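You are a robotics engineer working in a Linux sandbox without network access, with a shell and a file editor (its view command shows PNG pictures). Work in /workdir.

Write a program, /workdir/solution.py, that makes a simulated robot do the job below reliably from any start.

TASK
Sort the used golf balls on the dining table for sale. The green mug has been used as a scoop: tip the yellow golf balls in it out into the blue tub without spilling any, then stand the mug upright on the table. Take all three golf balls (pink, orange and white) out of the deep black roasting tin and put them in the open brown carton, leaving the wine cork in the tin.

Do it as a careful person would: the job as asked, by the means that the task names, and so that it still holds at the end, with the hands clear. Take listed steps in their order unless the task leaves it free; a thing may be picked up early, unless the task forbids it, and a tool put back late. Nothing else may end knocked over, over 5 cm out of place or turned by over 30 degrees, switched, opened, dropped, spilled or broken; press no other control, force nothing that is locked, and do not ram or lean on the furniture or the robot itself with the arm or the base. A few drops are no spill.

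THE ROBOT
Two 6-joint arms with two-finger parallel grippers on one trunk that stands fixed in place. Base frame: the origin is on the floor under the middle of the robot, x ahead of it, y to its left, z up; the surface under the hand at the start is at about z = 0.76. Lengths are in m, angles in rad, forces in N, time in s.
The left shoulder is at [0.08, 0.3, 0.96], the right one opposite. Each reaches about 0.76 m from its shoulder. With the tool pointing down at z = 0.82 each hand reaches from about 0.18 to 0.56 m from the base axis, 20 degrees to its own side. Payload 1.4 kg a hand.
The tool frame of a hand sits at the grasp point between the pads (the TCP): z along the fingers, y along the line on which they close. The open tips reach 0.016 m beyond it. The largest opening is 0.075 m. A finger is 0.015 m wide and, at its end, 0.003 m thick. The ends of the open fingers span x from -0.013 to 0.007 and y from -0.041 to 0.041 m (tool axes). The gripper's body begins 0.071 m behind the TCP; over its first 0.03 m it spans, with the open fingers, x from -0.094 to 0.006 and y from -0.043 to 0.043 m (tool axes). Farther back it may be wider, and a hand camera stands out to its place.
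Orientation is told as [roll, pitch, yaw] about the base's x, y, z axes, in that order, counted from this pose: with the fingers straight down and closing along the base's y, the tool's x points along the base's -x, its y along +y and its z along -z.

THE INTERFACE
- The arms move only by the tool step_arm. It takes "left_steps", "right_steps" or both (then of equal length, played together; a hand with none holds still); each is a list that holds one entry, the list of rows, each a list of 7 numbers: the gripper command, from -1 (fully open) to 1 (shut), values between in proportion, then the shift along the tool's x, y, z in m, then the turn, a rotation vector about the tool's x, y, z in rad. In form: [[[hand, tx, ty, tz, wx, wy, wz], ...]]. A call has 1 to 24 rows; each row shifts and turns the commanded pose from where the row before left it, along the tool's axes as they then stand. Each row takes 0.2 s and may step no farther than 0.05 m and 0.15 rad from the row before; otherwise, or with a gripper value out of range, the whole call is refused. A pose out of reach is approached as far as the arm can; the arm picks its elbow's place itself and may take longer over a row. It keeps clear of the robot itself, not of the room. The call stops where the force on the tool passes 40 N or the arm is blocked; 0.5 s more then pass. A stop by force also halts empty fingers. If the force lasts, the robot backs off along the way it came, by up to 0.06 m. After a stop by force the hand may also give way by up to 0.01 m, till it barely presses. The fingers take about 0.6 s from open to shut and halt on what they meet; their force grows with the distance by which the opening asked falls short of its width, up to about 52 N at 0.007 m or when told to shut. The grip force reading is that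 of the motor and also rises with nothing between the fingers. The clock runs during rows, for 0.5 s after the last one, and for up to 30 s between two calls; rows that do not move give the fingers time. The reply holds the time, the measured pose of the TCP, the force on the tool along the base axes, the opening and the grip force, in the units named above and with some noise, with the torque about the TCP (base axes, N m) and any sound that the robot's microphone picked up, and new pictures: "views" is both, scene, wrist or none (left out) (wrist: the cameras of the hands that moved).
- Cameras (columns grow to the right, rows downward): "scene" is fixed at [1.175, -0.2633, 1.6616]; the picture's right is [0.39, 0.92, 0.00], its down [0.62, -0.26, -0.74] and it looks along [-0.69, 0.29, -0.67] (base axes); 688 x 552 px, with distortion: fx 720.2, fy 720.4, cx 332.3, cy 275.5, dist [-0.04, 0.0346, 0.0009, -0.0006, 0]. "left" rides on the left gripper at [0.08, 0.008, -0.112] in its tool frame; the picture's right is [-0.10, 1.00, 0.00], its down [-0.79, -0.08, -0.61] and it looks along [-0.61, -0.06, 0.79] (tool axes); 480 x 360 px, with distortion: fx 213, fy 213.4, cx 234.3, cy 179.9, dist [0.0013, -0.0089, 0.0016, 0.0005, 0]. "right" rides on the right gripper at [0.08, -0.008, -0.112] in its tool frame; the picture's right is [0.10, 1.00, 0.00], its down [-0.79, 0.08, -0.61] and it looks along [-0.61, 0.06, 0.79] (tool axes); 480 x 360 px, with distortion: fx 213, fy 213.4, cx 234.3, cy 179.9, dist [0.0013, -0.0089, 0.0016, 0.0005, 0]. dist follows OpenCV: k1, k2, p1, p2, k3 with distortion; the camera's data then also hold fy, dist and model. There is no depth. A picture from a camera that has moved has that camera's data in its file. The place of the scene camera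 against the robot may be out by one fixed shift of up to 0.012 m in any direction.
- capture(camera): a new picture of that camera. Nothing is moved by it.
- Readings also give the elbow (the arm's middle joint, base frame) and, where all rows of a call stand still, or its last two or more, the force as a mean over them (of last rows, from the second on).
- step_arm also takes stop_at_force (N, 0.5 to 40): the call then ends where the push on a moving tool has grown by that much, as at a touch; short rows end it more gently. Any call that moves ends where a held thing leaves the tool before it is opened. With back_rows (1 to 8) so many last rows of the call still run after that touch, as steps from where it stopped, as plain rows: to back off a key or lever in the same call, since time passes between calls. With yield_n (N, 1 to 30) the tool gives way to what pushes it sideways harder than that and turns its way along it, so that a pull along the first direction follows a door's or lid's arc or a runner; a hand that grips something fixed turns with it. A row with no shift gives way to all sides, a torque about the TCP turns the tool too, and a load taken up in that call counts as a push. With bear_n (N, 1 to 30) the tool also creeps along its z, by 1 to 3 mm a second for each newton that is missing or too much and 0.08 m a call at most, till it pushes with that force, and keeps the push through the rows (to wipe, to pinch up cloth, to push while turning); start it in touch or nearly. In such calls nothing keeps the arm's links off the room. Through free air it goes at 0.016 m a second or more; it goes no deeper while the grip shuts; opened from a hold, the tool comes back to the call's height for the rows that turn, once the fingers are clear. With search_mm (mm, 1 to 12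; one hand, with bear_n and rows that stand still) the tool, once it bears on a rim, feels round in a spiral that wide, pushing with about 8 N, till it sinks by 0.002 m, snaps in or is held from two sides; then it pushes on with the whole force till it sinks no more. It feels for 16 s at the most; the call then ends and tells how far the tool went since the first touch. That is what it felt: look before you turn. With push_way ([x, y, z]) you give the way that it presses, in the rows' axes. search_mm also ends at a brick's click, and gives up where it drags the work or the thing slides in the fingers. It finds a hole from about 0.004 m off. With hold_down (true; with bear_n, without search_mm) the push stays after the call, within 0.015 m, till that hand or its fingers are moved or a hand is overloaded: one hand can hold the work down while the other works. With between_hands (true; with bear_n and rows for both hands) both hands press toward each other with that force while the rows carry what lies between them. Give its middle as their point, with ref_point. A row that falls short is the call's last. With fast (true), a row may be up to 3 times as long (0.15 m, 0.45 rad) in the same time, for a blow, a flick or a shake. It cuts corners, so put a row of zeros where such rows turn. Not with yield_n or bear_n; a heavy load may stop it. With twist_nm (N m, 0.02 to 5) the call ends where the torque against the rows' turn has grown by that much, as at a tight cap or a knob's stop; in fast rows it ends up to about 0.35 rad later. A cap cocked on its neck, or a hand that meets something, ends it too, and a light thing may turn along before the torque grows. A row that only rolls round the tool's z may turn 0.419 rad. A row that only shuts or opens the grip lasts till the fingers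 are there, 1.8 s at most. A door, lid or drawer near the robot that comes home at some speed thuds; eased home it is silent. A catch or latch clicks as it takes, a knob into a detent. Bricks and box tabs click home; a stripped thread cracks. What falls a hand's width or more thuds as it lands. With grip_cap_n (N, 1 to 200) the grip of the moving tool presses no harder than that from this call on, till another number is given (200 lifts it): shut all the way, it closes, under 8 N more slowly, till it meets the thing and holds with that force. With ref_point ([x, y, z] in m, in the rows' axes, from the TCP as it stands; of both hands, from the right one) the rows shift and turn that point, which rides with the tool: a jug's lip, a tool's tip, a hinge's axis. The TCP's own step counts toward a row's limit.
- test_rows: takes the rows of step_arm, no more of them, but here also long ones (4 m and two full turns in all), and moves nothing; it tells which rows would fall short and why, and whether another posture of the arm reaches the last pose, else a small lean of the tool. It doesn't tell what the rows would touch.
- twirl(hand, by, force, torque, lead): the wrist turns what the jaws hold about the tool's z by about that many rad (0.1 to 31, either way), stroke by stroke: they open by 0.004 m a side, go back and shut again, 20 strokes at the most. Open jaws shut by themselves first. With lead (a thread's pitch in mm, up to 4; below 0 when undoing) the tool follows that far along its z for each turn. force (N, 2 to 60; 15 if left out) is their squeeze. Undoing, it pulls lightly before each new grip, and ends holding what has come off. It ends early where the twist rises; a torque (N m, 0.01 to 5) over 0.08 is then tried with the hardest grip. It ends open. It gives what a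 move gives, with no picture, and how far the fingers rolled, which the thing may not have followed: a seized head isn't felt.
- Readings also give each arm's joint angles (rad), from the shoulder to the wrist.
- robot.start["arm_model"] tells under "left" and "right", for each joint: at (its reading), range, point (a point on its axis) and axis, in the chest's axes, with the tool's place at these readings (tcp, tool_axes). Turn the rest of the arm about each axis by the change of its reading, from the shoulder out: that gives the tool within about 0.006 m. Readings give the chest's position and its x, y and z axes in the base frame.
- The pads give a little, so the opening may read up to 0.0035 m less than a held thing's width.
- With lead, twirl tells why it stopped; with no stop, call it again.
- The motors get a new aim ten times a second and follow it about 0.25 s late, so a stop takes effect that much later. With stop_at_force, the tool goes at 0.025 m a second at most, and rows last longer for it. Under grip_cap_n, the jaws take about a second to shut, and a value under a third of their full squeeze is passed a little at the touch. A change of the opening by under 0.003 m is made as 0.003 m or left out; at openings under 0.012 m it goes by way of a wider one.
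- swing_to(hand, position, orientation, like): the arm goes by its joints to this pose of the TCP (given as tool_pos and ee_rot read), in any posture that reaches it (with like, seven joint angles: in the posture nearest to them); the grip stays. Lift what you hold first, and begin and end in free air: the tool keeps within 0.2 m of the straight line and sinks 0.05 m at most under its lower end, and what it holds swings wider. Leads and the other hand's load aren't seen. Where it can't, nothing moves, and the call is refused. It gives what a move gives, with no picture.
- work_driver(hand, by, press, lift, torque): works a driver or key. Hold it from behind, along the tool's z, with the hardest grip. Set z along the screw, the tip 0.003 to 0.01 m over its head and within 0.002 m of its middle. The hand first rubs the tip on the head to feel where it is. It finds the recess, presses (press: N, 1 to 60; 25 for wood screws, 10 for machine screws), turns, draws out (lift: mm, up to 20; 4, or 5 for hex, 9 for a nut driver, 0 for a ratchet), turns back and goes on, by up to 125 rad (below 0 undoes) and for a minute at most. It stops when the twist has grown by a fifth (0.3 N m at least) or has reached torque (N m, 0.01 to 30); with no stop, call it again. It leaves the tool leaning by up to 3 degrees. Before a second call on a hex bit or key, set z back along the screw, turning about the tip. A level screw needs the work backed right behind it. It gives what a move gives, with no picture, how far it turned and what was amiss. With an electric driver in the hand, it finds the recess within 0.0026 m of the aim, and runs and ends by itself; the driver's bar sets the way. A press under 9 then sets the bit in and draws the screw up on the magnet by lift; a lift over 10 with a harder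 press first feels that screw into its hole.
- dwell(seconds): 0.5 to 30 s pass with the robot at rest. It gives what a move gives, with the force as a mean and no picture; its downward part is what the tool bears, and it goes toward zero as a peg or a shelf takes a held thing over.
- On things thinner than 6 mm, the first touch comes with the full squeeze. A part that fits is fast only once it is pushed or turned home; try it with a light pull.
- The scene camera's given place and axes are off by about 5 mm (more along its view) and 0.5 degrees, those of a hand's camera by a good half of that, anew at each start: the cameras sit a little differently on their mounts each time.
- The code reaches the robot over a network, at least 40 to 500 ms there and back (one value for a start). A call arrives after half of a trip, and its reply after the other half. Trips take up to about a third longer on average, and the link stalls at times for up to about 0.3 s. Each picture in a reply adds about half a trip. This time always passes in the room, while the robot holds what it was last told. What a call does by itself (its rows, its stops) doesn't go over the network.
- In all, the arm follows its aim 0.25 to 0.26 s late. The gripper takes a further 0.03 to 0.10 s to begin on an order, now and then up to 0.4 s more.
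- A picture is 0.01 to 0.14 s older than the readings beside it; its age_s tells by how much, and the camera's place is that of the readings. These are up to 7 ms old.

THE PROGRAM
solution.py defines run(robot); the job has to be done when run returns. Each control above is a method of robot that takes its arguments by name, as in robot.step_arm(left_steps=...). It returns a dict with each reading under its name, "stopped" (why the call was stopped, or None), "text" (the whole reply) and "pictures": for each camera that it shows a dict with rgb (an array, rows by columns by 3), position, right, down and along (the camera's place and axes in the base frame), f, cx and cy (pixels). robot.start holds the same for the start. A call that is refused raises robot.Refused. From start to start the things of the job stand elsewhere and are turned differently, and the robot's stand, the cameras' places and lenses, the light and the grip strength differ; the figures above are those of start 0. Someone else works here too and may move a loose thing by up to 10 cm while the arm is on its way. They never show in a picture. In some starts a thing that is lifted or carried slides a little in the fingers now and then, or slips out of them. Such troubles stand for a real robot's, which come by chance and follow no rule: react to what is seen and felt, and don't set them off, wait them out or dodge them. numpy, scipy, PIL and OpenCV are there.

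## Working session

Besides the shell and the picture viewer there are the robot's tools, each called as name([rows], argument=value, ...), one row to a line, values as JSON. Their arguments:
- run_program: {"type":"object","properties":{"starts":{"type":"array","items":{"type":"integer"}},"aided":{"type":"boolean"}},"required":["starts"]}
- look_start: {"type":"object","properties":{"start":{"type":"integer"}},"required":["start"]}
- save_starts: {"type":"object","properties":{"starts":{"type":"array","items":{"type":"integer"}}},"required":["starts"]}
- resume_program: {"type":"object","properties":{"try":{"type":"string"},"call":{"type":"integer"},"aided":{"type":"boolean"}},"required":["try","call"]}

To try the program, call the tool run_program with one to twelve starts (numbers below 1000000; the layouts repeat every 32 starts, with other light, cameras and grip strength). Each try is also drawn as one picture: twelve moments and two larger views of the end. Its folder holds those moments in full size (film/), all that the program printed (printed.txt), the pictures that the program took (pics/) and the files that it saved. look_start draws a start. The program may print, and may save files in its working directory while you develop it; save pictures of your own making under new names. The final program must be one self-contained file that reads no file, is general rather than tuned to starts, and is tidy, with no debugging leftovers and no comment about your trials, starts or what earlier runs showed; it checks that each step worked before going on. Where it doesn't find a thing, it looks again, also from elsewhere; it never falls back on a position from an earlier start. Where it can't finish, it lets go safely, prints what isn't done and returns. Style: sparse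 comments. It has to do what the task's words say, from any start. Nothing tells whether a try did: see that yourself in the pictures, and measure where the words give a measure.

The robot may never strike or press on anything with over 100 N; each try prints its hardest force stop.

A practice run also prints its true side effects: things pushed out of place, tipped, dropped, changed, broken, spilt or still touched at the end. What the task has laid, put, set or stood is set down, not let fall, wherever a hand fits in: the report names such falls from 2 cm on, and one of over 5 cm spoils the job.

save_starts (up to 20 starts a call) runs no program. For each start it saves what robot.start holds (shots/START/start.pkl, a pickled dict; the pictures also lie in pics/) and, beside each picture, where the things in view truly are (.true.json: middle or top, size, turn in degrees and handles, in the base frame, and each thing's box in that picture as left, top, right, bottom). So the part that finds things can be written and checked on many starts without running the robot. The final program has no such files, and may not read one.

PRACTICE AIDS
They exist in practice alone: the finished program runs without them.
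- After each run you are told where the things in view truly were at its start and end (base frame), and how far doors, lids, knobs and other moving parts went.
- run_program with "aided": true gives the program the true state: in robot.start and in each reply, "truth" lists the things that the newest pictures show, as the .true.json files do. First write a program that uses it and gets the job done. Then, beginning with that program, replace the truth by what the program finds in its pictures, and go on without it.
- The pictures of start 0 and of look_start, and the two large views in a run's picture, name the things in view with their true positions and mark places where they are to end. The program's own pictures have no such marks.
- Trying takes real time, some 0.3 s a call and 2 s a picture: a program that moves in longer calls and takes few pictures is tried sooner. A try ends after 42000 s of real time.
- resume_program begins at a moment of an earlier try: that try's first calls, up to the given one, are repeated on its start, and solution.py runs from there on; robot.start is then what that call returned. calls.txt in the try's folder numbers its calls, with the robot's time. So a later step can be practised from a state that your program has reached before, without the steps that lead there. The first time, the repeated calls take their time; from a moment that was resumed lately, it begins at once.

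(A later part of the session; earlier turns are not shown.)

```bash
cd /workdir/dev; ls; wc -l p[0-9]_*.py; cat p1_geometry.py p2_vision.py
```

```text
build.sh
cases
colors.py
devlog.py
dv.py
e1.py
e2.py
e3.py
ed.py
grab.py
kin.py
last.sh
lib.py
m.png
mont.py
old_handle
p1_geometry.py
p2_vision.py
p3_find.py
p4_arm.py
p5_plan.py
p6_task.py
pnp.py
pour_search.py
rp.py
sheet.py
sheet0.png
sheet1.png
sheet2.png
sheet3.png
t1.py
t10.py
t11.py
t12.py
t13.py
t14.py
t15.py
t16.py
t17.py
t18.py
t19.py
t2.py
t20.py
t21.py
t22.py
t23.py
t24.py
t25.py
t26.py
t27.py
t28.py
t3.py
t4.py
t5.py
t6.py
t7.py
t8.py
t9.py
tl.py
tm.py
util.py
x_finger.py
x_grips.py
x_margin.py
x_rim.py
x_tmp.py
  131 p1_geometry.py
  260 p2_vision.py
  294 p3_find.py
  192 p4_arm.py
  175 p5_plan.py
  434 p6_task.py
 1486 total
"""Tips the mug's golf balls into the tub, then moves the tin's three balls to the carton."""
import copy
import itertools

import cv2
import numpy as np
from scipy import ndimage
from scipy.optimize import least_squares
from scipy.spatial.transform import Rotation

TABLE = 0.76
BALL_R = 0.0214
MUG_R, MUG_H, MUG_MIDDLE = 0.039, 0.095, np.array([0.003, 0.0, 0.045])
HANDLE = 0.001 * np.array([(x, 0, z) for x, z in [(41, 13), (48, 15), (56, 20), (63, 28), (69, 39), (72.5, 51), (71.5, 62),
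                                                  (67, 71), (60, 77), (52, 79), (43, 76)]])  # its middle line
TUB = (0.13, 0.13, 0.045, 0.014)  # length, width, height, corner radius
CARTON = (0.14, 0.10, 0.045, 0.001)
TIN = (0.275, 0.20, 0.075, 0.016)
CORK_R, CORK_H = 0.012, 0.048
OPENING, RELEASE = 0.075, 0.049
CAMERA = np.array([0.08, 0.0, -0.112])  # in the tool frame
BALL_IN_TOOL = np.array([-0.003, 0.0, 0.004])
PINCH_Z, PINCH_OPENING = 0.075, 0.023  # the grip on the mug's wall: its height, and the opening to and from it
POUR = [(0, 0.085), (15, 0.06), (30, 0.04), (45, 0.03), (57, 0.028), (68, 0.028), (76, 0.028), (84, 0.028), (92, 0.028),
        (101, 0.028), (110, 0.028)]  # tilt in degrees, and how far the lip stays short of the tub's middle
UP = np.array([0.0, 0.0, 1.0])
FINGERS_DOWN = np.diag([-1.0, 1.0, -1.0])
rad = np.radians


# ---------------------------------------------------------------- geometry

def rot(v):
    return cv2.Rodrigues(np.asarray(v, float))[0]


def rotvec(R):
    return Rotation.from_matrix(R).as_rotvec()


def about_z(angle):
    return rot([0.0, 0.0, angle])


def unit(v):
    return v / np.maximum(np.linalg.norm(v, axis=-1, keepdims=True), 1e-9)


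def heading(angle):
    return np.array([np.cos(angle), np.sin(angle), 0.0])


def bearing(v):
    return np.arctan2(v[1], v[0])


def wrap(angle, period=2 * np.pi):
    return (angle + period / 2) % period - period / 2


def apart(a, b):
    return float(np.hypot(a[0] - b[0], a[1] - b[1]))


def hand_axes(yaw, lean):
    """Tool axes with the fingers leaning from straight down toward the heading yaw."""
    return about_z(yaw) @ rot([0.0, -lean, 0.0]) @ FINGERS_DOWN


class Pose:
    def __init__(self, p, R):
        self.p, self.R = np.array(p, float), np.array(R, float)

    def __matmul__(self, other):
        if isinstance(other, Pose):
            return Pose(self.p + self.R @ other.p, self.R @ other.R)
        return np.asarray(other, float) @ self.R.T + self.p

    def inv(self):
        return Pose(-self.R.T @ self.p, self.R.T)

    def shifted(self, d):
        return Pose(self.p + d, self.R)

    def toward(self, other, t):
        return Pose(self.p + t * (other.p - self.p), self.R @ rot(t * rotvec(self.R.T @ other.R)))

    def gap(self, other):
        return np.linalg.norm(other.p - self.p), np.linalg.norm(rotvec(self.R.T @ other.R))

    @property
    def yaw(self):
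        return bearing(self.R[:, 0])


def standing(x, y, yaw, z=TABLE):
    return Pose([x, y, z], about_z(yaw))


def ring(radius, z, n=48):
    t = np.linspace(0, 2 * np.pi, n, endpoint=False)
    return np.c_[radius * np.cos(t), radius * np.sin(t), np.full(n, z)]


def outline(box, z, inset=0.0):
    """Points round a box's rounded outline at the height z."""
    a, b, r = box[0] / 2 - inset, box[1] / 2 - inset, max(box[3] - inset, 0.0005)
    corners = []
    for k, (sx, sy) in enumerate([(1, 1), (-1, 1), (-1, -1), (1, -1)]):
        t = (k + np.linspace(0, 1, 5)) * np.pi / 2
        corners.append(np.c_[sx * (a - r) + r * np.cos(t), sy * (b - r) + r * np.sin(t), np.full(5, z)])
    return np.vstack(corners)


def mug_body():
    return np.vstack([ring(MUG_R - 0.004, 0), ring(MUG_R - 0.001, 0.0015), ring(MUG_R, 0.005), ring(MUG_R, MUG_H - 0.001)])


def mug_handle():
    around = unit(np.array([d for d in itertools.product((-1, 0, 1), repeat=3) if any(d)])) * [0.0045, 0.0065, 0.0045]
    return (HANDLE[:, None] + around).reshape(-1, 3)


def mug_points():
    return np.vstack([*[ring(MUG_R, z, 24) for z in np.linspace(0, MUG_H, 9)], ring(0.02, 0, 8), mug_handle()[::3]])


def ball_points(middle):
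    return middle + np.vstack([ring(BALL_R * np.cos(t), BALL_R * np.sin(t), 12) for t in rad([-75, -45, -15, 15, 45, 75])])


# ---------------------------------------------------------------- pictures

class View:
    """One picture with its camera; a hand's picture also knows what the hand hides."""

    def __init__(self, picture, tool=None, opening=OPENING):
        self.rgb = picture["rgb"].astype(np.float32)
        self.h, self.w = self.rgb.shape[:2]
        self.eye = np.array(picture["position"], float)
        self.axes = np.array([picture["right"], picture["down"], picture["along"]], float)
        self.f = np.array([picture["f"], picture.get("fy", picture["f"])], float)
        self.c = np.array([picture["cx"], picture["cy"]], float)
        self.dist = np.array(picture.get("dist", np.zeros(5)), float)
        self.tool = tool
        self.sway = 1e-4 if tool is None else 0.05  # how far the camera may lean unbeknown, in rad
        self.hidden = np.zeros((self.h, self.w), np.uint8)
        self.layers = {}
        if tool is not None:
            self.hide_hand(opening)

    def hide_hand(self, opening):
        finger = np.array([[0.006, 0, 0.017], [-0.011, 0, 0.017], [0.006, 0.003, 0.017], [0.008, 0, -0.06],
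                           [-0.09, 0, -0.06], [0.008, 0.03, -0.054], [0.008, 0.03, -0.075]])
        body = [[x, y, z] for x in (-0.09, 0.006) for y in (-0.06, 0.06) for z in (-0.064, -0.11)]
        for part in (body, *[(finger + [0, opening / 2, 0]) * [1, s, 1] for s in (-1, 1)]):
            self.hidden |= self.region(self.tool @ part)
        self.hidden = cv2.dilate(self.hidden, cv2.getStructuringElement(cv2.MORPH_ELLIPSE, (11, 11)))

    def without(self, *bodies):
        """The same picture, less what these convex bodies hide."""
        other = copy.copy(self)
        for body in bodies:
            other.hidden = other.hidden | cv2.dilate(self.region(body), np.ones((7, 7), np.uint8))
        return other

    def within(self, mouth):
        """The same picture, as far as it shows through an opening."""
        other = copy.copy(self)
        other.hidden = self.hidden | (1 - self.region(mouth))
        return other

    def moved(self, by, sway):
        """The same picture, taken from a corrected place."""
        other = copy.copy(self)
        other.eye, other.axes, other.tool, other.sway = by @ self.eye, self.axes @ by.R.T, by @ self.tool, sway
        return other

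    def project(self, points):
        v = (np.asarray(points, float) - self.eye) @ self.axes.T
        xy = v[..., :2] / np.maximum(v[..., 2:], 0.005)
        r2 = np.minimum((xy ** 2).sum(-1, keepdims=True), 2.5)
        k1, k2, p1, p2, k3 = self.dist
        skew = np.array([p2, p1])
        xy = xy * (1 + r2 * (k1 + r2 * (k2 + r2 * k3)) + 2 * np.clip(xy @ skew, -0.01, 0.01)[..., None]) + r2 * skew
        return xy * self.f + self.c

    def rays(self, uv):
        K = np.array([[self.f[0], 0, self.c[0]], [0, self.f[1], self.c[1]], [0, 0, 1]])
        xy = cv2.undistortPoints(np.asarray(uv, float).reshape(-1, 1, 2), K, self.dist).reshape(-1, 2)
        return unit(np.c_[xy, np.ones(len(xy))] @ self.axes)

    def at_height(self, uv, z):
        d = self.rays(uv)
        return self.eye + d * ((z - self.eye[2]) / np.minimum(d[:, 2], -1e-3))[:, None]

    def pixels_per_m(self, point):
        return self.f[0] / max((point - self.eye) @ self.axes[2], 0.02)

    def sample(self, layer, uv):
        flat = np.clip(uv.reshape(-1, 2), -1e4, 1e4)
        return ndimage.map_coordinates(layer, flat.T[::-1], order=1, mode="nearest").reshape(uv.shape[:-1])

    def shows(self, uv):
        u, v = np.moveaxis(np.clip(uv, -9, 9999).round().astype(int), -1, 0)
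        inside = (u > 0) & (v > 0) & (u < self.w - 1) & (v < self.h - 1)
        return inside & (self.hidden[v.clip(0, self.h - 1), u.clip(0, self.w - 1)] == 0)

    def region(self, points):
        mask = np.zeros((self.h, self.w), np.uint8)
        uv = np.clip(self.project(points), -3000, 3000)
        cv2.fillConvexPoly(mask, cv2.convexHull((uv * 8).round().astype(np.int32)), 1, shift=3)
        return mask

    def layer(self, name):
        """How strongly each pixel has a colour, in grey levels."""
        if name not in self.layers:
            r, g, b = cv2.split(cv2.GaussianBlur(self.rgb, (0, 0), 0.7))
            self.layers[name] = LAYERS[name](r, g, b)
        return self.layers[name]

    def mask(self, name):
        share, least = MASKS[name]
        level = self.layer(name)
        return ((level > share * self.layer("light")) & (level > least)).astype(np.uint8)

    def blobs(self, mask, least=12):
        n, labels, stats, middles = cv2.connectedComponentsWithStats(mask.astype(np.uint8))
        order = [i for i in np.argsort(-stats[:, 4]) if i > 0 and stats[i, 4] >= least]
        return [(labels == i, stats[i, 4], middles[i]) for i in order[:25]]


LAYERS = {
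    "light": lambda r, g, b: np.maximum(np.maximum(r, g), b),
    "grey": lambda r, g, b: (r + g + b) / 3,
    "red": lambda r, g, b: r,
    "warm": lambda r, g, b: r - b,
    "green": lambda r, g, b: np.minimum(g - r, g - b),
    "blue": lambda r, g, b: np.minimum(b - r, 2 * (b - g)),
    "yellow": lambda r, g, b: np.minimum(r, g) - b - np.abs(r - g),
    "orange": lambda r, g, b: np.minimum(r - g, 3 * (g - b) + 0.1 * r),
    "pink": lambda r, g, b: np.minimum(r - g, 3 * (b - g) + 0.45 * r),
    "white": lambda r, g, b: np.minimum(np.minimum(r, g), b),
}
MASKS = {"green": (0.17, 9), "blue": (0.38, 18), "yellow": (0.42, 18), "orange": (0.42, 20), "pink": (0.27, 16),
         "white": (0.68, 60)}  # least share of the brightness, and least level


def rim_of_hull(view, points, spacing=4.0):
    """Points along the outline of a convex body in a picture, and the outline's outward normals."""
    uv = view.project(points)
    order = cv2.convexHull(uv.astype(np.float32), returnPoints=False).ravel()
    return along_path(view, points[np.r_[order, order[0]]], uv.mean(0), spacing)


def along_path(view, path, inside, spacing=4.0):
    uv = view.project(path)
    step = np.diff(uv, axis=0)
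    length = np.minimum(np.linalg.norm(step, axis=1), 500) + 1e-6
    s = np.r_[0, np.cumsum(length)]
    at = np.linspace(0, s[-1], int(np.clip(s[-1] / spacing, 12, 200)) + 1)[:-1] + 1e-7
    i = np.searchsorted(s, at) - 1
    points = path[i] + ((at - s[i]) / length[i])[:, None] * (path[i + 1] - path[i])
    normals = unit(step[i] @ np.array([[0, 1], [-1, 0]]))
    return points, normals * np.sign(((uv[i] - inside) * normals).sum(1, keepdims=True))


def colour_step(name):
    def strength(view, lines):
        level = view.sample(view.layer(name), lines)
        light = view.sample(view.layer("light"), lines)
        drop = -np.gradient(level, axis=1) * 2
        coloured = np.roll(level / (light + 10), 5, axis=1) > 0.6 * MASKS[name][0]
        return drop * coloured / 6
    return strength


def fit_edges(view, model, place, start, spread, reaches=(16, 10, 6, 4, 3, 3)):
    """Moves a model's parameters till its edges lie on the picture's.

    Returns the parameters, the share of its visible edges that were met, and the share that is visible.
    """
    start, spread = np.array(start, float), np.array(spread, float)
    x = start.copy()
    met = seen = 0.0
    for reach in reaches:
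        pose = place(x)
        points, normals = zip(*[edges(view, pose) for edges, _ in model])
        cuts = np.cumsum([len(p) for p in points])[:-1]
        points, normals = np.vstack(points), np.vstack(normals)
        local, uv = pose.inv() @ points, view.project(points)
        offsets = np.arange(-reach - 3, reach + 3.1, 0.5)
        lines = uv[:, None] + offsets[:, None] * normals[:, None]
        score = np.vstack([strength(view, part) for (_, strength), part in zip(model, np.split(lines, cuts))])
        score *= view.shows(lines) * (np.abs(offsets) <= reach)
        best = np.argmax(score * np.exp(-0.5 * (offsets / reach) ** 2), axis=1).clip(1, len(offsets) - 2)
        lo, mid, hi = (score[np.arange(len(uv)), best + k] for k in (-1, 0, 1))
        shift = offsets[best] + 0.25 * np.clip((hi - lo) / np.maximum(2 * mid - lo - hi, 1e-6), -1, 1)
        visible = view.shows(uv + 2 * normals) & view.shows(uv - 2 * normals)
        weight = np.clip(mid, 0, 1) * (mid > 0.4) * visible * view.shows(uv + (shift + 1.5)[:, None] * normals)
        if (weight > 0).sum() < 8:
            return x, 0.0, visible.mean()
        target = (uv * normals).sum(1) + shift

        def miss(y):
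            return (view.project(place(y) @ local) * normals).sum(1) - target

        for _ in range(3):
            e = miss(x)
            J = np.stack([(miss(x + 0.01 * d) - e) / 0.01 for d in np.diag(spread)], axis=1)
            w = weight / (1 + (e / (0.25 * reach)) ** 2) / (0.3 * reach) ** 2
            x = x - spread * np.linalg.solve(J.T @ (J * w[:, None]) + np.eye(len(x)), J.T @ (w * e) + (x - start) / spread)
        met = ((np.abs(miss(x)) < 1.5) & (weight > 0)).sum() / max(visible.sum(), 1)
        seen = visible.mean()
    return x, met, seen


def any_step(view, lines):
    change = sum(np.gradient(view.sample(view.layer(name), lines), axis=1) ** 2 for name in ("grey", "warm", "green"))
    return 2 * np.sqrt(change) / (2.5 + 0.025 * view.sample(view.layer("light"), lines))


def dark_step(view, lines):
    light = view.sample(view.layer("light"), lines)
    return 2 * np.gradient(light, axis=1) / 6 * (np.roll(light, 5, axis=1) < 30)


def card_step(view, lines):
    """The step up from a carton's shaded inside to its lit rim."""
    red = view.sample(view.layer("red"), lines)
    brown = np.roll(view.sample(view.layer("warm"), lines) > 0.25 * red + 3, 4, axis=1)
    return 2 * np.gradient(red, axis=1) / (2 + 0.02 * red) * brown


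def card_border(view, lines):
    red = view.sample(view.layer("red"), lines)
    return any_step(view, lines) * np.roll(view.sample(view.layer("warm"), lines) > 0.2 * red + 3, 4, axis=1)


def mug_edges(view, pose, with_handle=True):
    """The border of the mug's green outside."""
    eye = pose.inv() @ view.eye
    body, handle = pose @ mug_body(), pose @ mug_handle()
    points, normals = rim_of_hull(view, body)
    keep = cv2.dilate(view.region(handle), np.ones((5, 5), np.uint8)).astype(np.float32)
    keep = (view.sample(keep, view.project(points)) < 0.5) | (not with_handle)
    parts = []
    if eye[2] > MUG_H:
        keep &= (pose.inv() @ points)[:, 2] < MUG_H - 0.004
        t = bearing(eye) + np.linspace(-0.9, 0.9, 25) * np.arccos(min(MUG_R / np.hypot(*eye[:2]), 1))
        lip = pose @ np.c_[(MUG_R - 0.001) * np.cos(t), (MUG_R - 0.001) * np.sin(t), 0 * t + MUG_H]
        parts.append(along_path(view, lip, view.project(pose @ [0, 0, -0.05])))
    parts.append((points[keep], normals[keep]))
    points, normals = rim_of_hull(view, handle, 2.5)
    keep = cv2.dilate(view.region(body), np.ones((5, 5), np.uint8)).astype(np.float32)
    keep = (view.sample(keep, view.project(points)) < 0.5) & with_handle
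    parts.append((points[keep], normals[keep]))
    return np.vstack([p for p, _ in parts]), np.vstack([n for _, n in parts])


def box_body(box):
    return np.vstack([outline(box, 0.002, 0.001), outline(box, box[2])])


def box_edges(box):
    return lambda view, pose: rim_of_hull(view, pose @ box_body(box))


def carton_edges(view, pose):
    rim = pose @ outline(CARTON, CARTON[2], 0.003)
    return along_path(view, np.vstack([rim, rim[:1]]), view.project(rim.mean(0)))


def ball_edges(view, pose):
    sight = pose.p - view.eye
    sine = BALL_R / np.linalg.norm(sight)
    a = unit(np.cross(sight, view.axes[0]))
    disc = ring(BALL_R * np.sqrt(1 - sine ** 2), -BALL_R * sine) @ np.array([a, np.cross(unit(sight), a), unit(sight)])
    return along_path(view, pose.p + np.vstack([disc, disc[:1]]), view.project(pose.p), 2.5)


def on_table(view):
    """Places a thing by x, y, z, yaw and the two angles by which the hand leans unbeknown to its motors."""
    pivot = view.eye if view.tool is None else view.tool.p

    def place(x):
        back = rot([-x[4], -x[5], 0.0])
        return Pose(pivot + back @ (x[:3] - pivot), back @ about_z(x[3]))
    return place
```

```bash
cd /workdir/dev; cat p3_find.py
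```

```text
# ---------------------------------------------------------------- finding things

MODELS = {  # each thing's edges, and how they look
    "mug": [(mug_edges, colour_step("green"))],
    "mug body": [(lambda view, pose: mug_edges(view, pose, False), colour_step("green"))],
    "tub": [(box_edges(TUB), colour_step("blue"))],
    "carton": [(carton_edges, card_step), (box_edges(CARTON), card_border)],
    "tin": [(box_edges(TIN), dark_step)],
    "ball": [(ball_edges, any_step)],
}


class Sighting:
    """A thing's pose on the table, its pose as the leaning camera sees it, and the shares of its edges that fit and show."""

    def __init__(self, view, x, met, seen):
        self.pose, self.lean, self.apparent = Pose(x[:3], about_z(x[3])), x[4:], on_table(view)(x)
        self.met, self.seen = met, seen


def in_zone(p, margin=0.0):
    return 0.28 - margin < p[0] < 0.76 + margin and abs(p[1]) < 0.55 + margin


def fit_standing(view, model, pose, turn=0.2, lean=(0.0, 0.0)):
    height, reaches = (0.001, (8, 6, 4, 3, 3)) if view.tool is None else (0.006, (18, 12, 8, 5, 3, 3))
    start = [*pose.p[:2], TABLE, pose.yaw, *lean]
    spread = [0.02, 0.02, height, turn, view.sway, view.sway]
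    return Sighting(view, *fit_edges(view, MODELS[model], on_table(view), start, spread, reaches))


def fit_again(view, model, pose):
    """Fits a thing at or close to the place where it was."""
    best = fit_standing(view, model, pose, 0.1)
    for shift in ring(0.01, 0.0, 5):
        if best.met < 0.78:
            best = max(best, fit_standing(view, model, pose.shifted(shift), 0.1), key=lambda s: s.met)
    return best


def overlap(view, mask, body, pose, mouth=None):
    drawn = view.region(pose @ body) & (1 - view.hidden)
    if mouth is not None and view.eye[2] > TABLE + mouth[0, 2]:
        drawn &= 1 - view.region(pose @ mouth)
    return cv2.countNonZero(drawn & mask) / max(cv2.countNonZero(drawn | mask), 1)


def climb(score, x, steps):
    x, best = np.array(x, float), score(x)
    for scale in (1.0, 0.5, 0.25):
        for _ in range(6):
            tries = [x + sign * scale * d for d in np.diag(steps) for sign in (-1, 1)]
            values = [score(t) for t in tries]
            if max(values) <= best:
                break
            x, best = tries[int(np.argmax(values))], max(values)
    return x, best


def blob_poses(view, mask, body, size, height, yaws, near, mouth=None):
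    """Rough poses of the blobs that could be the thing, best first."""
    found = []
    for blob, area, middle in view.blobs(mask & (1 - view.hidden), 60):
        p = view.at_height(middle, TABLE + height)[0]
        share = area / (size * view.pixels_per_m(p)) ** 2
        if not in_zone(p, 0.03) or not 0.1 < share < 4 or (near is not None and apart(p, near) > 0.2):
            continue
        blob = blob.astype(np.uint8)

        def score(x):
            return overlap(view, blob, body, standing(*x), mouth)
        x = max(([p[0], p[1], yaw] for yaw in yaws), key=score)
        x, _ = climb(score, x, [0.016, 0.016, 0.2])
        x, value = climb(score, max(([x[0], x[1], x[2] + yaw] for yaw in yaws), key=score), [0.006, 0.006, 0.15])
        found.append((value, standing(*x)))
    return [pose for value, pose in sorted(found, key=lambda f: -f[0]) if value > 0.35][:3]


def best_of(sightings, met=0.55, seen=0.35):
    good = [s for s in sightings if s.met > met and s.seen > seen and in_zone(s.pose.p)]
    return max(good, key=lambda s: s.met, default=None)


def find_mug(view, near=None):
    """The upright mug; its x axis points along the handle."""
    green = view.mask("green")
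    filled = cv2.morphologyEx(green, cv2.MORPH_CLOSE, np.ones((3, 3), np.uint8))
    found = []
    for pose in blob_poses(view, filled, mug_body()[::3], 0.075, 0.04, [0.0], near, ring(MUG_R - 0.003, MUG_H, 16)):
        body = fit_standing(view, "mug body", pose)
        level = np.clip(view.layer("green") / (view.layer("light") + 10), 0, 0.15)
        clear = 1.0 - cv2.dilate(view.region(body.apparent @ mug_body()), np.ones((3, 3), np.uint8))
        scores = []
        yaws = rad(np.arange(0, 360, 4))
        for yaw in yaws:
            turned = body.apparent @ standing(0, 0, yaw - body.pose.yaw, 0)
            uv = view.project(turned @ np.vstack([HANDLE, (HANDLE[1:] + HANDLE[:-1]) / 2]))
            scores.append(((view.sample(level, uv) - 0.05) * view.sample(clear, uv) * view.shows(uv)).sum())
        scores = ndimage.gaussian_filter1d(np.array(scores), 1, mode="wrap") - 0.01 * np.cos(yaws)
        pose = standing(*body.pose.p[:2], yaws[np.argmax(scores)])
        found.append(fit_standing(view, "mug", pose, lean=body.lean))
    return best_of(found)


def find_tub(view, near=None):
    poses = blob_poses(view, view.mask("blue"), box_body(TUB), 0.13, 0.03, rad([0, 22, 45, 67]), near)
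    return best_of(fit_standing(view, "tub", pose) for pose in poses)


def top_view(view, z, cell):
    """The picture laid flat on the plane at z, where it shows that plane, and the cells' places."""
    x, y = np.meshgrid(np.arange(0.2, 0.88, cell), np.arange(-0.62, 0.62, cell), indexing="ij")
    uv = view.project(np.stack([x, y, np.full_like(x, z)], -1))
    maps = np.clip(uv, -9, 9999).astype(np.float32)
    flat = cv2.remap(cv2.GaussianBlur(view.rgb, (0, 0), 0.6), maps[..., 0], maps[..., 1], cv2.INTER_LINEAR)
    return flat, view.shows(uv).astype(np.float32), x, y


def stencil(cell, yaw, inside):
    """A kernel over the cells whose places in a frame turned by yaw are inside."""
    k = np.arange(-int(0.2 / cell), int(0.2 / cell) + 1) * cell
    x, y = np.meshgrid(k, k, indexing="ij")
    kernel = inside(x * np.cos(yaw) + y * np.sin(yaw), y * np.cos(yaw) - x * np.sin(yaw)).astype(np.float32)
    return kernel / kernel.sum()


def peaks(scores, yaws, x, y, near, count):
    best, which = np.max(scores, axis=0), np.argmax(scores, axis=0)
    best[(x < 0.3) | (x > 0.67) | (np.abs(y) > 0.5)] = -9
    if near is not None:
        best[np.hypot(x - near[0], y - near[1]) > 0.16] = -9
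    poses = []
    for _ in range(count):
        i = np.unravel_index(np.argmax(best), best.shape)
        poses.append((best[i], standing(x[i], y[i], yaws[which[i]])))
        best[np.hypot(x - x[i], y - y[i]) < 0.015] = -9
    return poses


def find_tin(view, near=None):
    cell, yaws = 0.005, rad(np.arange(-90, 90, 7.5))
    flat, shown, x, y = top_view(view, TABLE + 0.6 * TIN[2], cell)
    black = (np.clip((34 - flat.max(-1)) / 16, 0, 1) - 0.4) * shown
    a, b = TIN[0] / 2, TIN[1] / 2
    scores = []
    for yaw in yaws:
        inner = stencil(cell, yaw, lambda u, v: (abs(u) < a) & (abs(v) < b))
        outer = stencil(cell, yaw, lambda u, v: (abs(u) < a + 0.04) & (abs(v) < b + 0.04) & ((abs(u) > a) | (abs(v) > b)))
        scores.append(cv2.filter2D(black, -1, inner - 0.3 * outer, borderType=cv2.BORDER_CONSTANT))
    mask = (view.layer("light") < 26).astype(np.uint8) & (1 - view.hidden)
    found = []
    for value, pose in peaks(scores, yaws, x, y, near, 1):
        around = mask & view.region(pose @ np.vstack([ring(0.22, 0, 16), ring(0.22, TIN[2], 16)]))

        def score(t):
            return overlap(view, around, box_body(TIN), standing(*t))
        for turn in rad([0, 45, 90, 135]) if value > 0.12 else []:
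            at, share = climb(score, [*pose.p[:2], pose.yaw + turn], [0.016, 0.016, 0.15])
            if share > 0.45:
                found.append(fit_standing(view, "tin", standing(*at)))
    return best_of(found, met=0.45)


def find_carton(view, near=None):
    cell, yaws = 0.003, rad(np.arange(-90, 90, 6))
    flat, shown, x, y = top_view(view, TABLE + CARTON[2], cell)
    r, g, b = cv2.split(np.log(cv2.GaussianBlur(flat, (0, 0), 1.0) + 6))
    woody = (r - g > 0.08) & (r - g < 0.55) & (g - b > 0.1) & (g > 3.2) & (shown > 0)
    if not woody.any():
        return None
    depth = (g - b) - 0.5 * g
    brown = (np.clip((depth - np.percentile(depth[woody], 40)) / 0.5, 0, 1) * woody - 0.3) * shown
    red = np.log(flat[..., 0] + 10)
    slope = [np.clip(d / 0.05, -2, 2) * cv2.erode(shown, np.ones((3, 3))) for d in np.gradient(red)]
    a, c = CARTON[0] / 2 - 0.003, CARTON[1] / 2 - 0.003
    scores = []
    for yaw in yaws:
        score = 2 * cv2.filter2D(brown, -1, stencil(cell, yaw, lambda u, v: (abs(u) < a) & (abs(v) < c)))
        for k in range(4):
            out, half = (a, c) if k % 2 == 0 else (c, a)
            side = yaw + k * np.pi / 2
            rise = np.clip(slope[0] * np.cos(side) + slope[1] * np.sin(side), 0, 1).astype(np.float32)
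            score += 0.4 * cv2.filter2D(rise, -1, stencil(cell, side, lambda u, v: (abs(u - out) < 0.004) & (abs(v) < half)))
        scores.append(score)
    found = [fit_again(view, "carton", pose) for value, pose in peaks(scores, yaws, x, y, near, 2) if value > 0.6]
    return best_of(found, met=0.56, seen=0.5)


def fit_ball(view, p):
    """A ball's middle from its outline; the farther off it is, the more its height is taken as known."""
    reaches = [max(BALL_R * view.pixels_per_m(p) * k, 2.0) for k in (0.35, 0.25, 0.15, 0.1, 0.08)]
    spread = [0.02, 0.02, 0.001 if view.tool is None else 0.02]
    fitted, met, seen = fit_edges(view, MODELS["ball"], lambda x: Pose(x, np.eye(3)), p, spread, reaches)
    if abs(fitted[2] - p[2]) > 0.035:
        return fitted, 0.0, seen
    trust = 1 / (1 + (np.linalg.norm(fitted - view.eye) / 0.2) ** 4)
    return trust * fitted + (1 - trust) * view.at_height(view.project(fitted), p[2])[0], met, seen


def colour_share(view, colour, p, radii):
    """The share of a ball's colour on circles round it, their sizes given in ball radii."""
    middle, edge = view.project(p), view.project(ball_edges(view, Pose(p, np.eye(3)))[0])
    uv = np.vstack([middle + k * (edge - middle) for k in radii])
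    shown = view.shows(uv)
    return (view.sample(view.mask(colour).astype(np.float32), uv) * shown).sum() / max(shown.sum(), 1)


def find_balls(view, colour, near=None, within=0.2, doubt=0.6):
    """The middles of the balls of a colour that lie at about the table's height, best first."""
    z = TABLE + BALL_R + 0.003
    mask = cv2.morphologyEx(view.mask(colour), cv2.MORPH_CLOSE, np.ones((3, 3), np.uint8)) & (1 - view.hidden)
    depth = cv2.GaussianBlur(cv2.distanceTransform(ndimage.binary_fill_holes(mask).astype(np.uint8), cv2.DIST_L2, 5), (0, 0), 1)
    v, u = np.nonzero((depth == ndimage.maximum_filter(depth, 7)) & (depth > 1.5))
    found = []
    for i in np.argsort(-depth[v, u])[:200]:
        p = view.at_height([u[i], v[i]], z)[0]
        if not in_zone(p) or (near is not None and apart(p, near) > within):
            continue
        if not 0.35 < depth[v[i], u[i]] / (BALL_R * view.pixels_per_m(p)) < 1.45 or any(apart(p, f[1]) < 0.02 for f in found):
            continue
        p, met, seen = fit_ball(view, p)
        inside, around = colour_share(view, colour, p, (0.2, 0.4, 0.6, 0.8)), colour_share(view, colour, p, (1.3,))
        flaws = (1 - met) + 0.5 * (1 - inside) + 0.5 * around + 0.2 * (1 - seen)
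        if flaws < doubt * (0.65 if colour == "white" else 1.0) and inside > 0.45 and seen > 0.3:
            found.append((flaws, p))
    found = [p for _, p in sorted(found, key=lambda f: f[0])]
    return [p for i, p in enumerate(found) if all(apart(p, q) > 0.03 for q in found[:i])]


def find_cork(view, tin):
    r, g, b = cv2.split(cv2.GaussianBlur(view.rgb, (0, 0), 1))
    size = int(0.045 * view.pixels_per_m(tin.p)) | 1
    raised = cv2.morphologyEx(r, cv2.MORPH_TOPHAT, np.ones((size, size), np.uint8))
    tan = (r - b > 0.2 * r) & (r - g > 0.08 * r) & (r - g < 0.4 * r) & (g > b) & (raised > 18)
    mask = tan & (view.region(tin @ outline(TIN, TIN[2], 0.006)) > view.hidden)
    for _, area, middle in view.blobs(cv2.morphologyEx(mask.astype(np.uint8), cv2.MORPH_OPEN, np.ones((4, 4)))):
        p = view.at_height(middle, TABLE + CORK_H / 2)[0]
        if 0.25 < area / (2 * CORK_R * CORK_H * view.pixels_per_m(p) ** 2) < 1.6:
            return p
    return None


def locate(view, things):
    """The move of the camera that lays the edges of all these things on the picture's, and the share that fits."""
    things = [(model, pose) for model, pose in things if unit(pose.p - view.eye) @ view.axes[2] > 0.5]
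    if len(things) < 3:
        return None, 0.0
    scene = [(lambda _, world, drawn=edges(view, pose): (world @ drawn[0], drawn[1]), strength)
             for model, pose in things for edges, strength in MODELS[model]]

    def place(x):
        return Pose(view.tool.p + x[:3] - rot(x[3:]) @ view.tool.p, rot(x[3:]))

    def fit(start, reaches):
        return fit_edges(view, scene, place, start, [0.012] * 3 + [0.06] * 3, reaches)

    turns = itertools.product((-0.07, 0.0, 0.07), repeat=3) if view.sway > 0.02 else [(0.0, 0.0, 0.0)]
    rough = sorted((fit([0, 0, 0, *turn], (20, 14, 9, 6)) for turn in turns), key=lambda f: -f[1])
    x, met, _ = max((fit(x, (9, 6, 4, 3, 3)) for x, _, _ in rough[:4]), key=lambda f: f[1])
    return place(x).inv(), met


def mug_in_hand(view, guess):
    """The mug's pose in the tool frame, if its wall is between the fingers, and the share of its edges that fit."""
    green = max(view.blobs(view.mask("green") & (1 - view.hidden)), key=lambda blob: blob[1], default=None)
    if green is None:
        return guess, 0.0
    blob, body = green[0].astype(np.uint8), mug_body()[::3]
    tries = [Pose(np.zeros(3), rot([0, pitch, 0])) @ guess @ standing(0, 0, 0, -slid)
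             for pitch in rad([-30, -15, 0, 15, 30]) for slid in (0.0, 0.01, 0.02, 0.03)]
    best = (guess, 0.0)
    for held in [guess, *sorted(tries, key=lambda t: -overlap(view, blob, body, view.tool @ t))[:4]]:
        def place(x):
            return view.tool @ Pose(x[:3], rot(x[3:])) @ held
        spread = [0.01, 0.005, 0.01, 0.15, 0.15, 0.15]
        x, met, seen = fit_edges(view, MODELS["mug"], place, np.zeros(6), spread, (24, 16, 10, 6, 4, 3, 3))
        if seen > 0.4 and met > best[1]:
            best = (view.tool.inv() @ place(x), met)
        if best[1] > 0.85:
            break
    return best


def mug_contents(view, mug):
    """The side, counted from the handle, on which the mug's top ball leans on the wall; None if no ball shows."""
    mug = fit_standing(view, "mug", mug, 0.05).apparent
    view = view.within(mug @ ring(MUG_R - 0.004, MUG_H))
    yellow = view.mask("yellow") & (1 - view.hidden)
    if yellow.sum() < 0.015 * (1 - view.hidden).sum():
        return None
    bright = yellow & (view.layer("light") > 0.6 * np.percentile(view.layer("light")[yellow > 0], 80))
    return max(rad(np.arange(0, 360, 10)), key=lambda side: overlap(view, bright, ball_points(0.0135 * heading(side) + 0.062 * UP), mug))
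```

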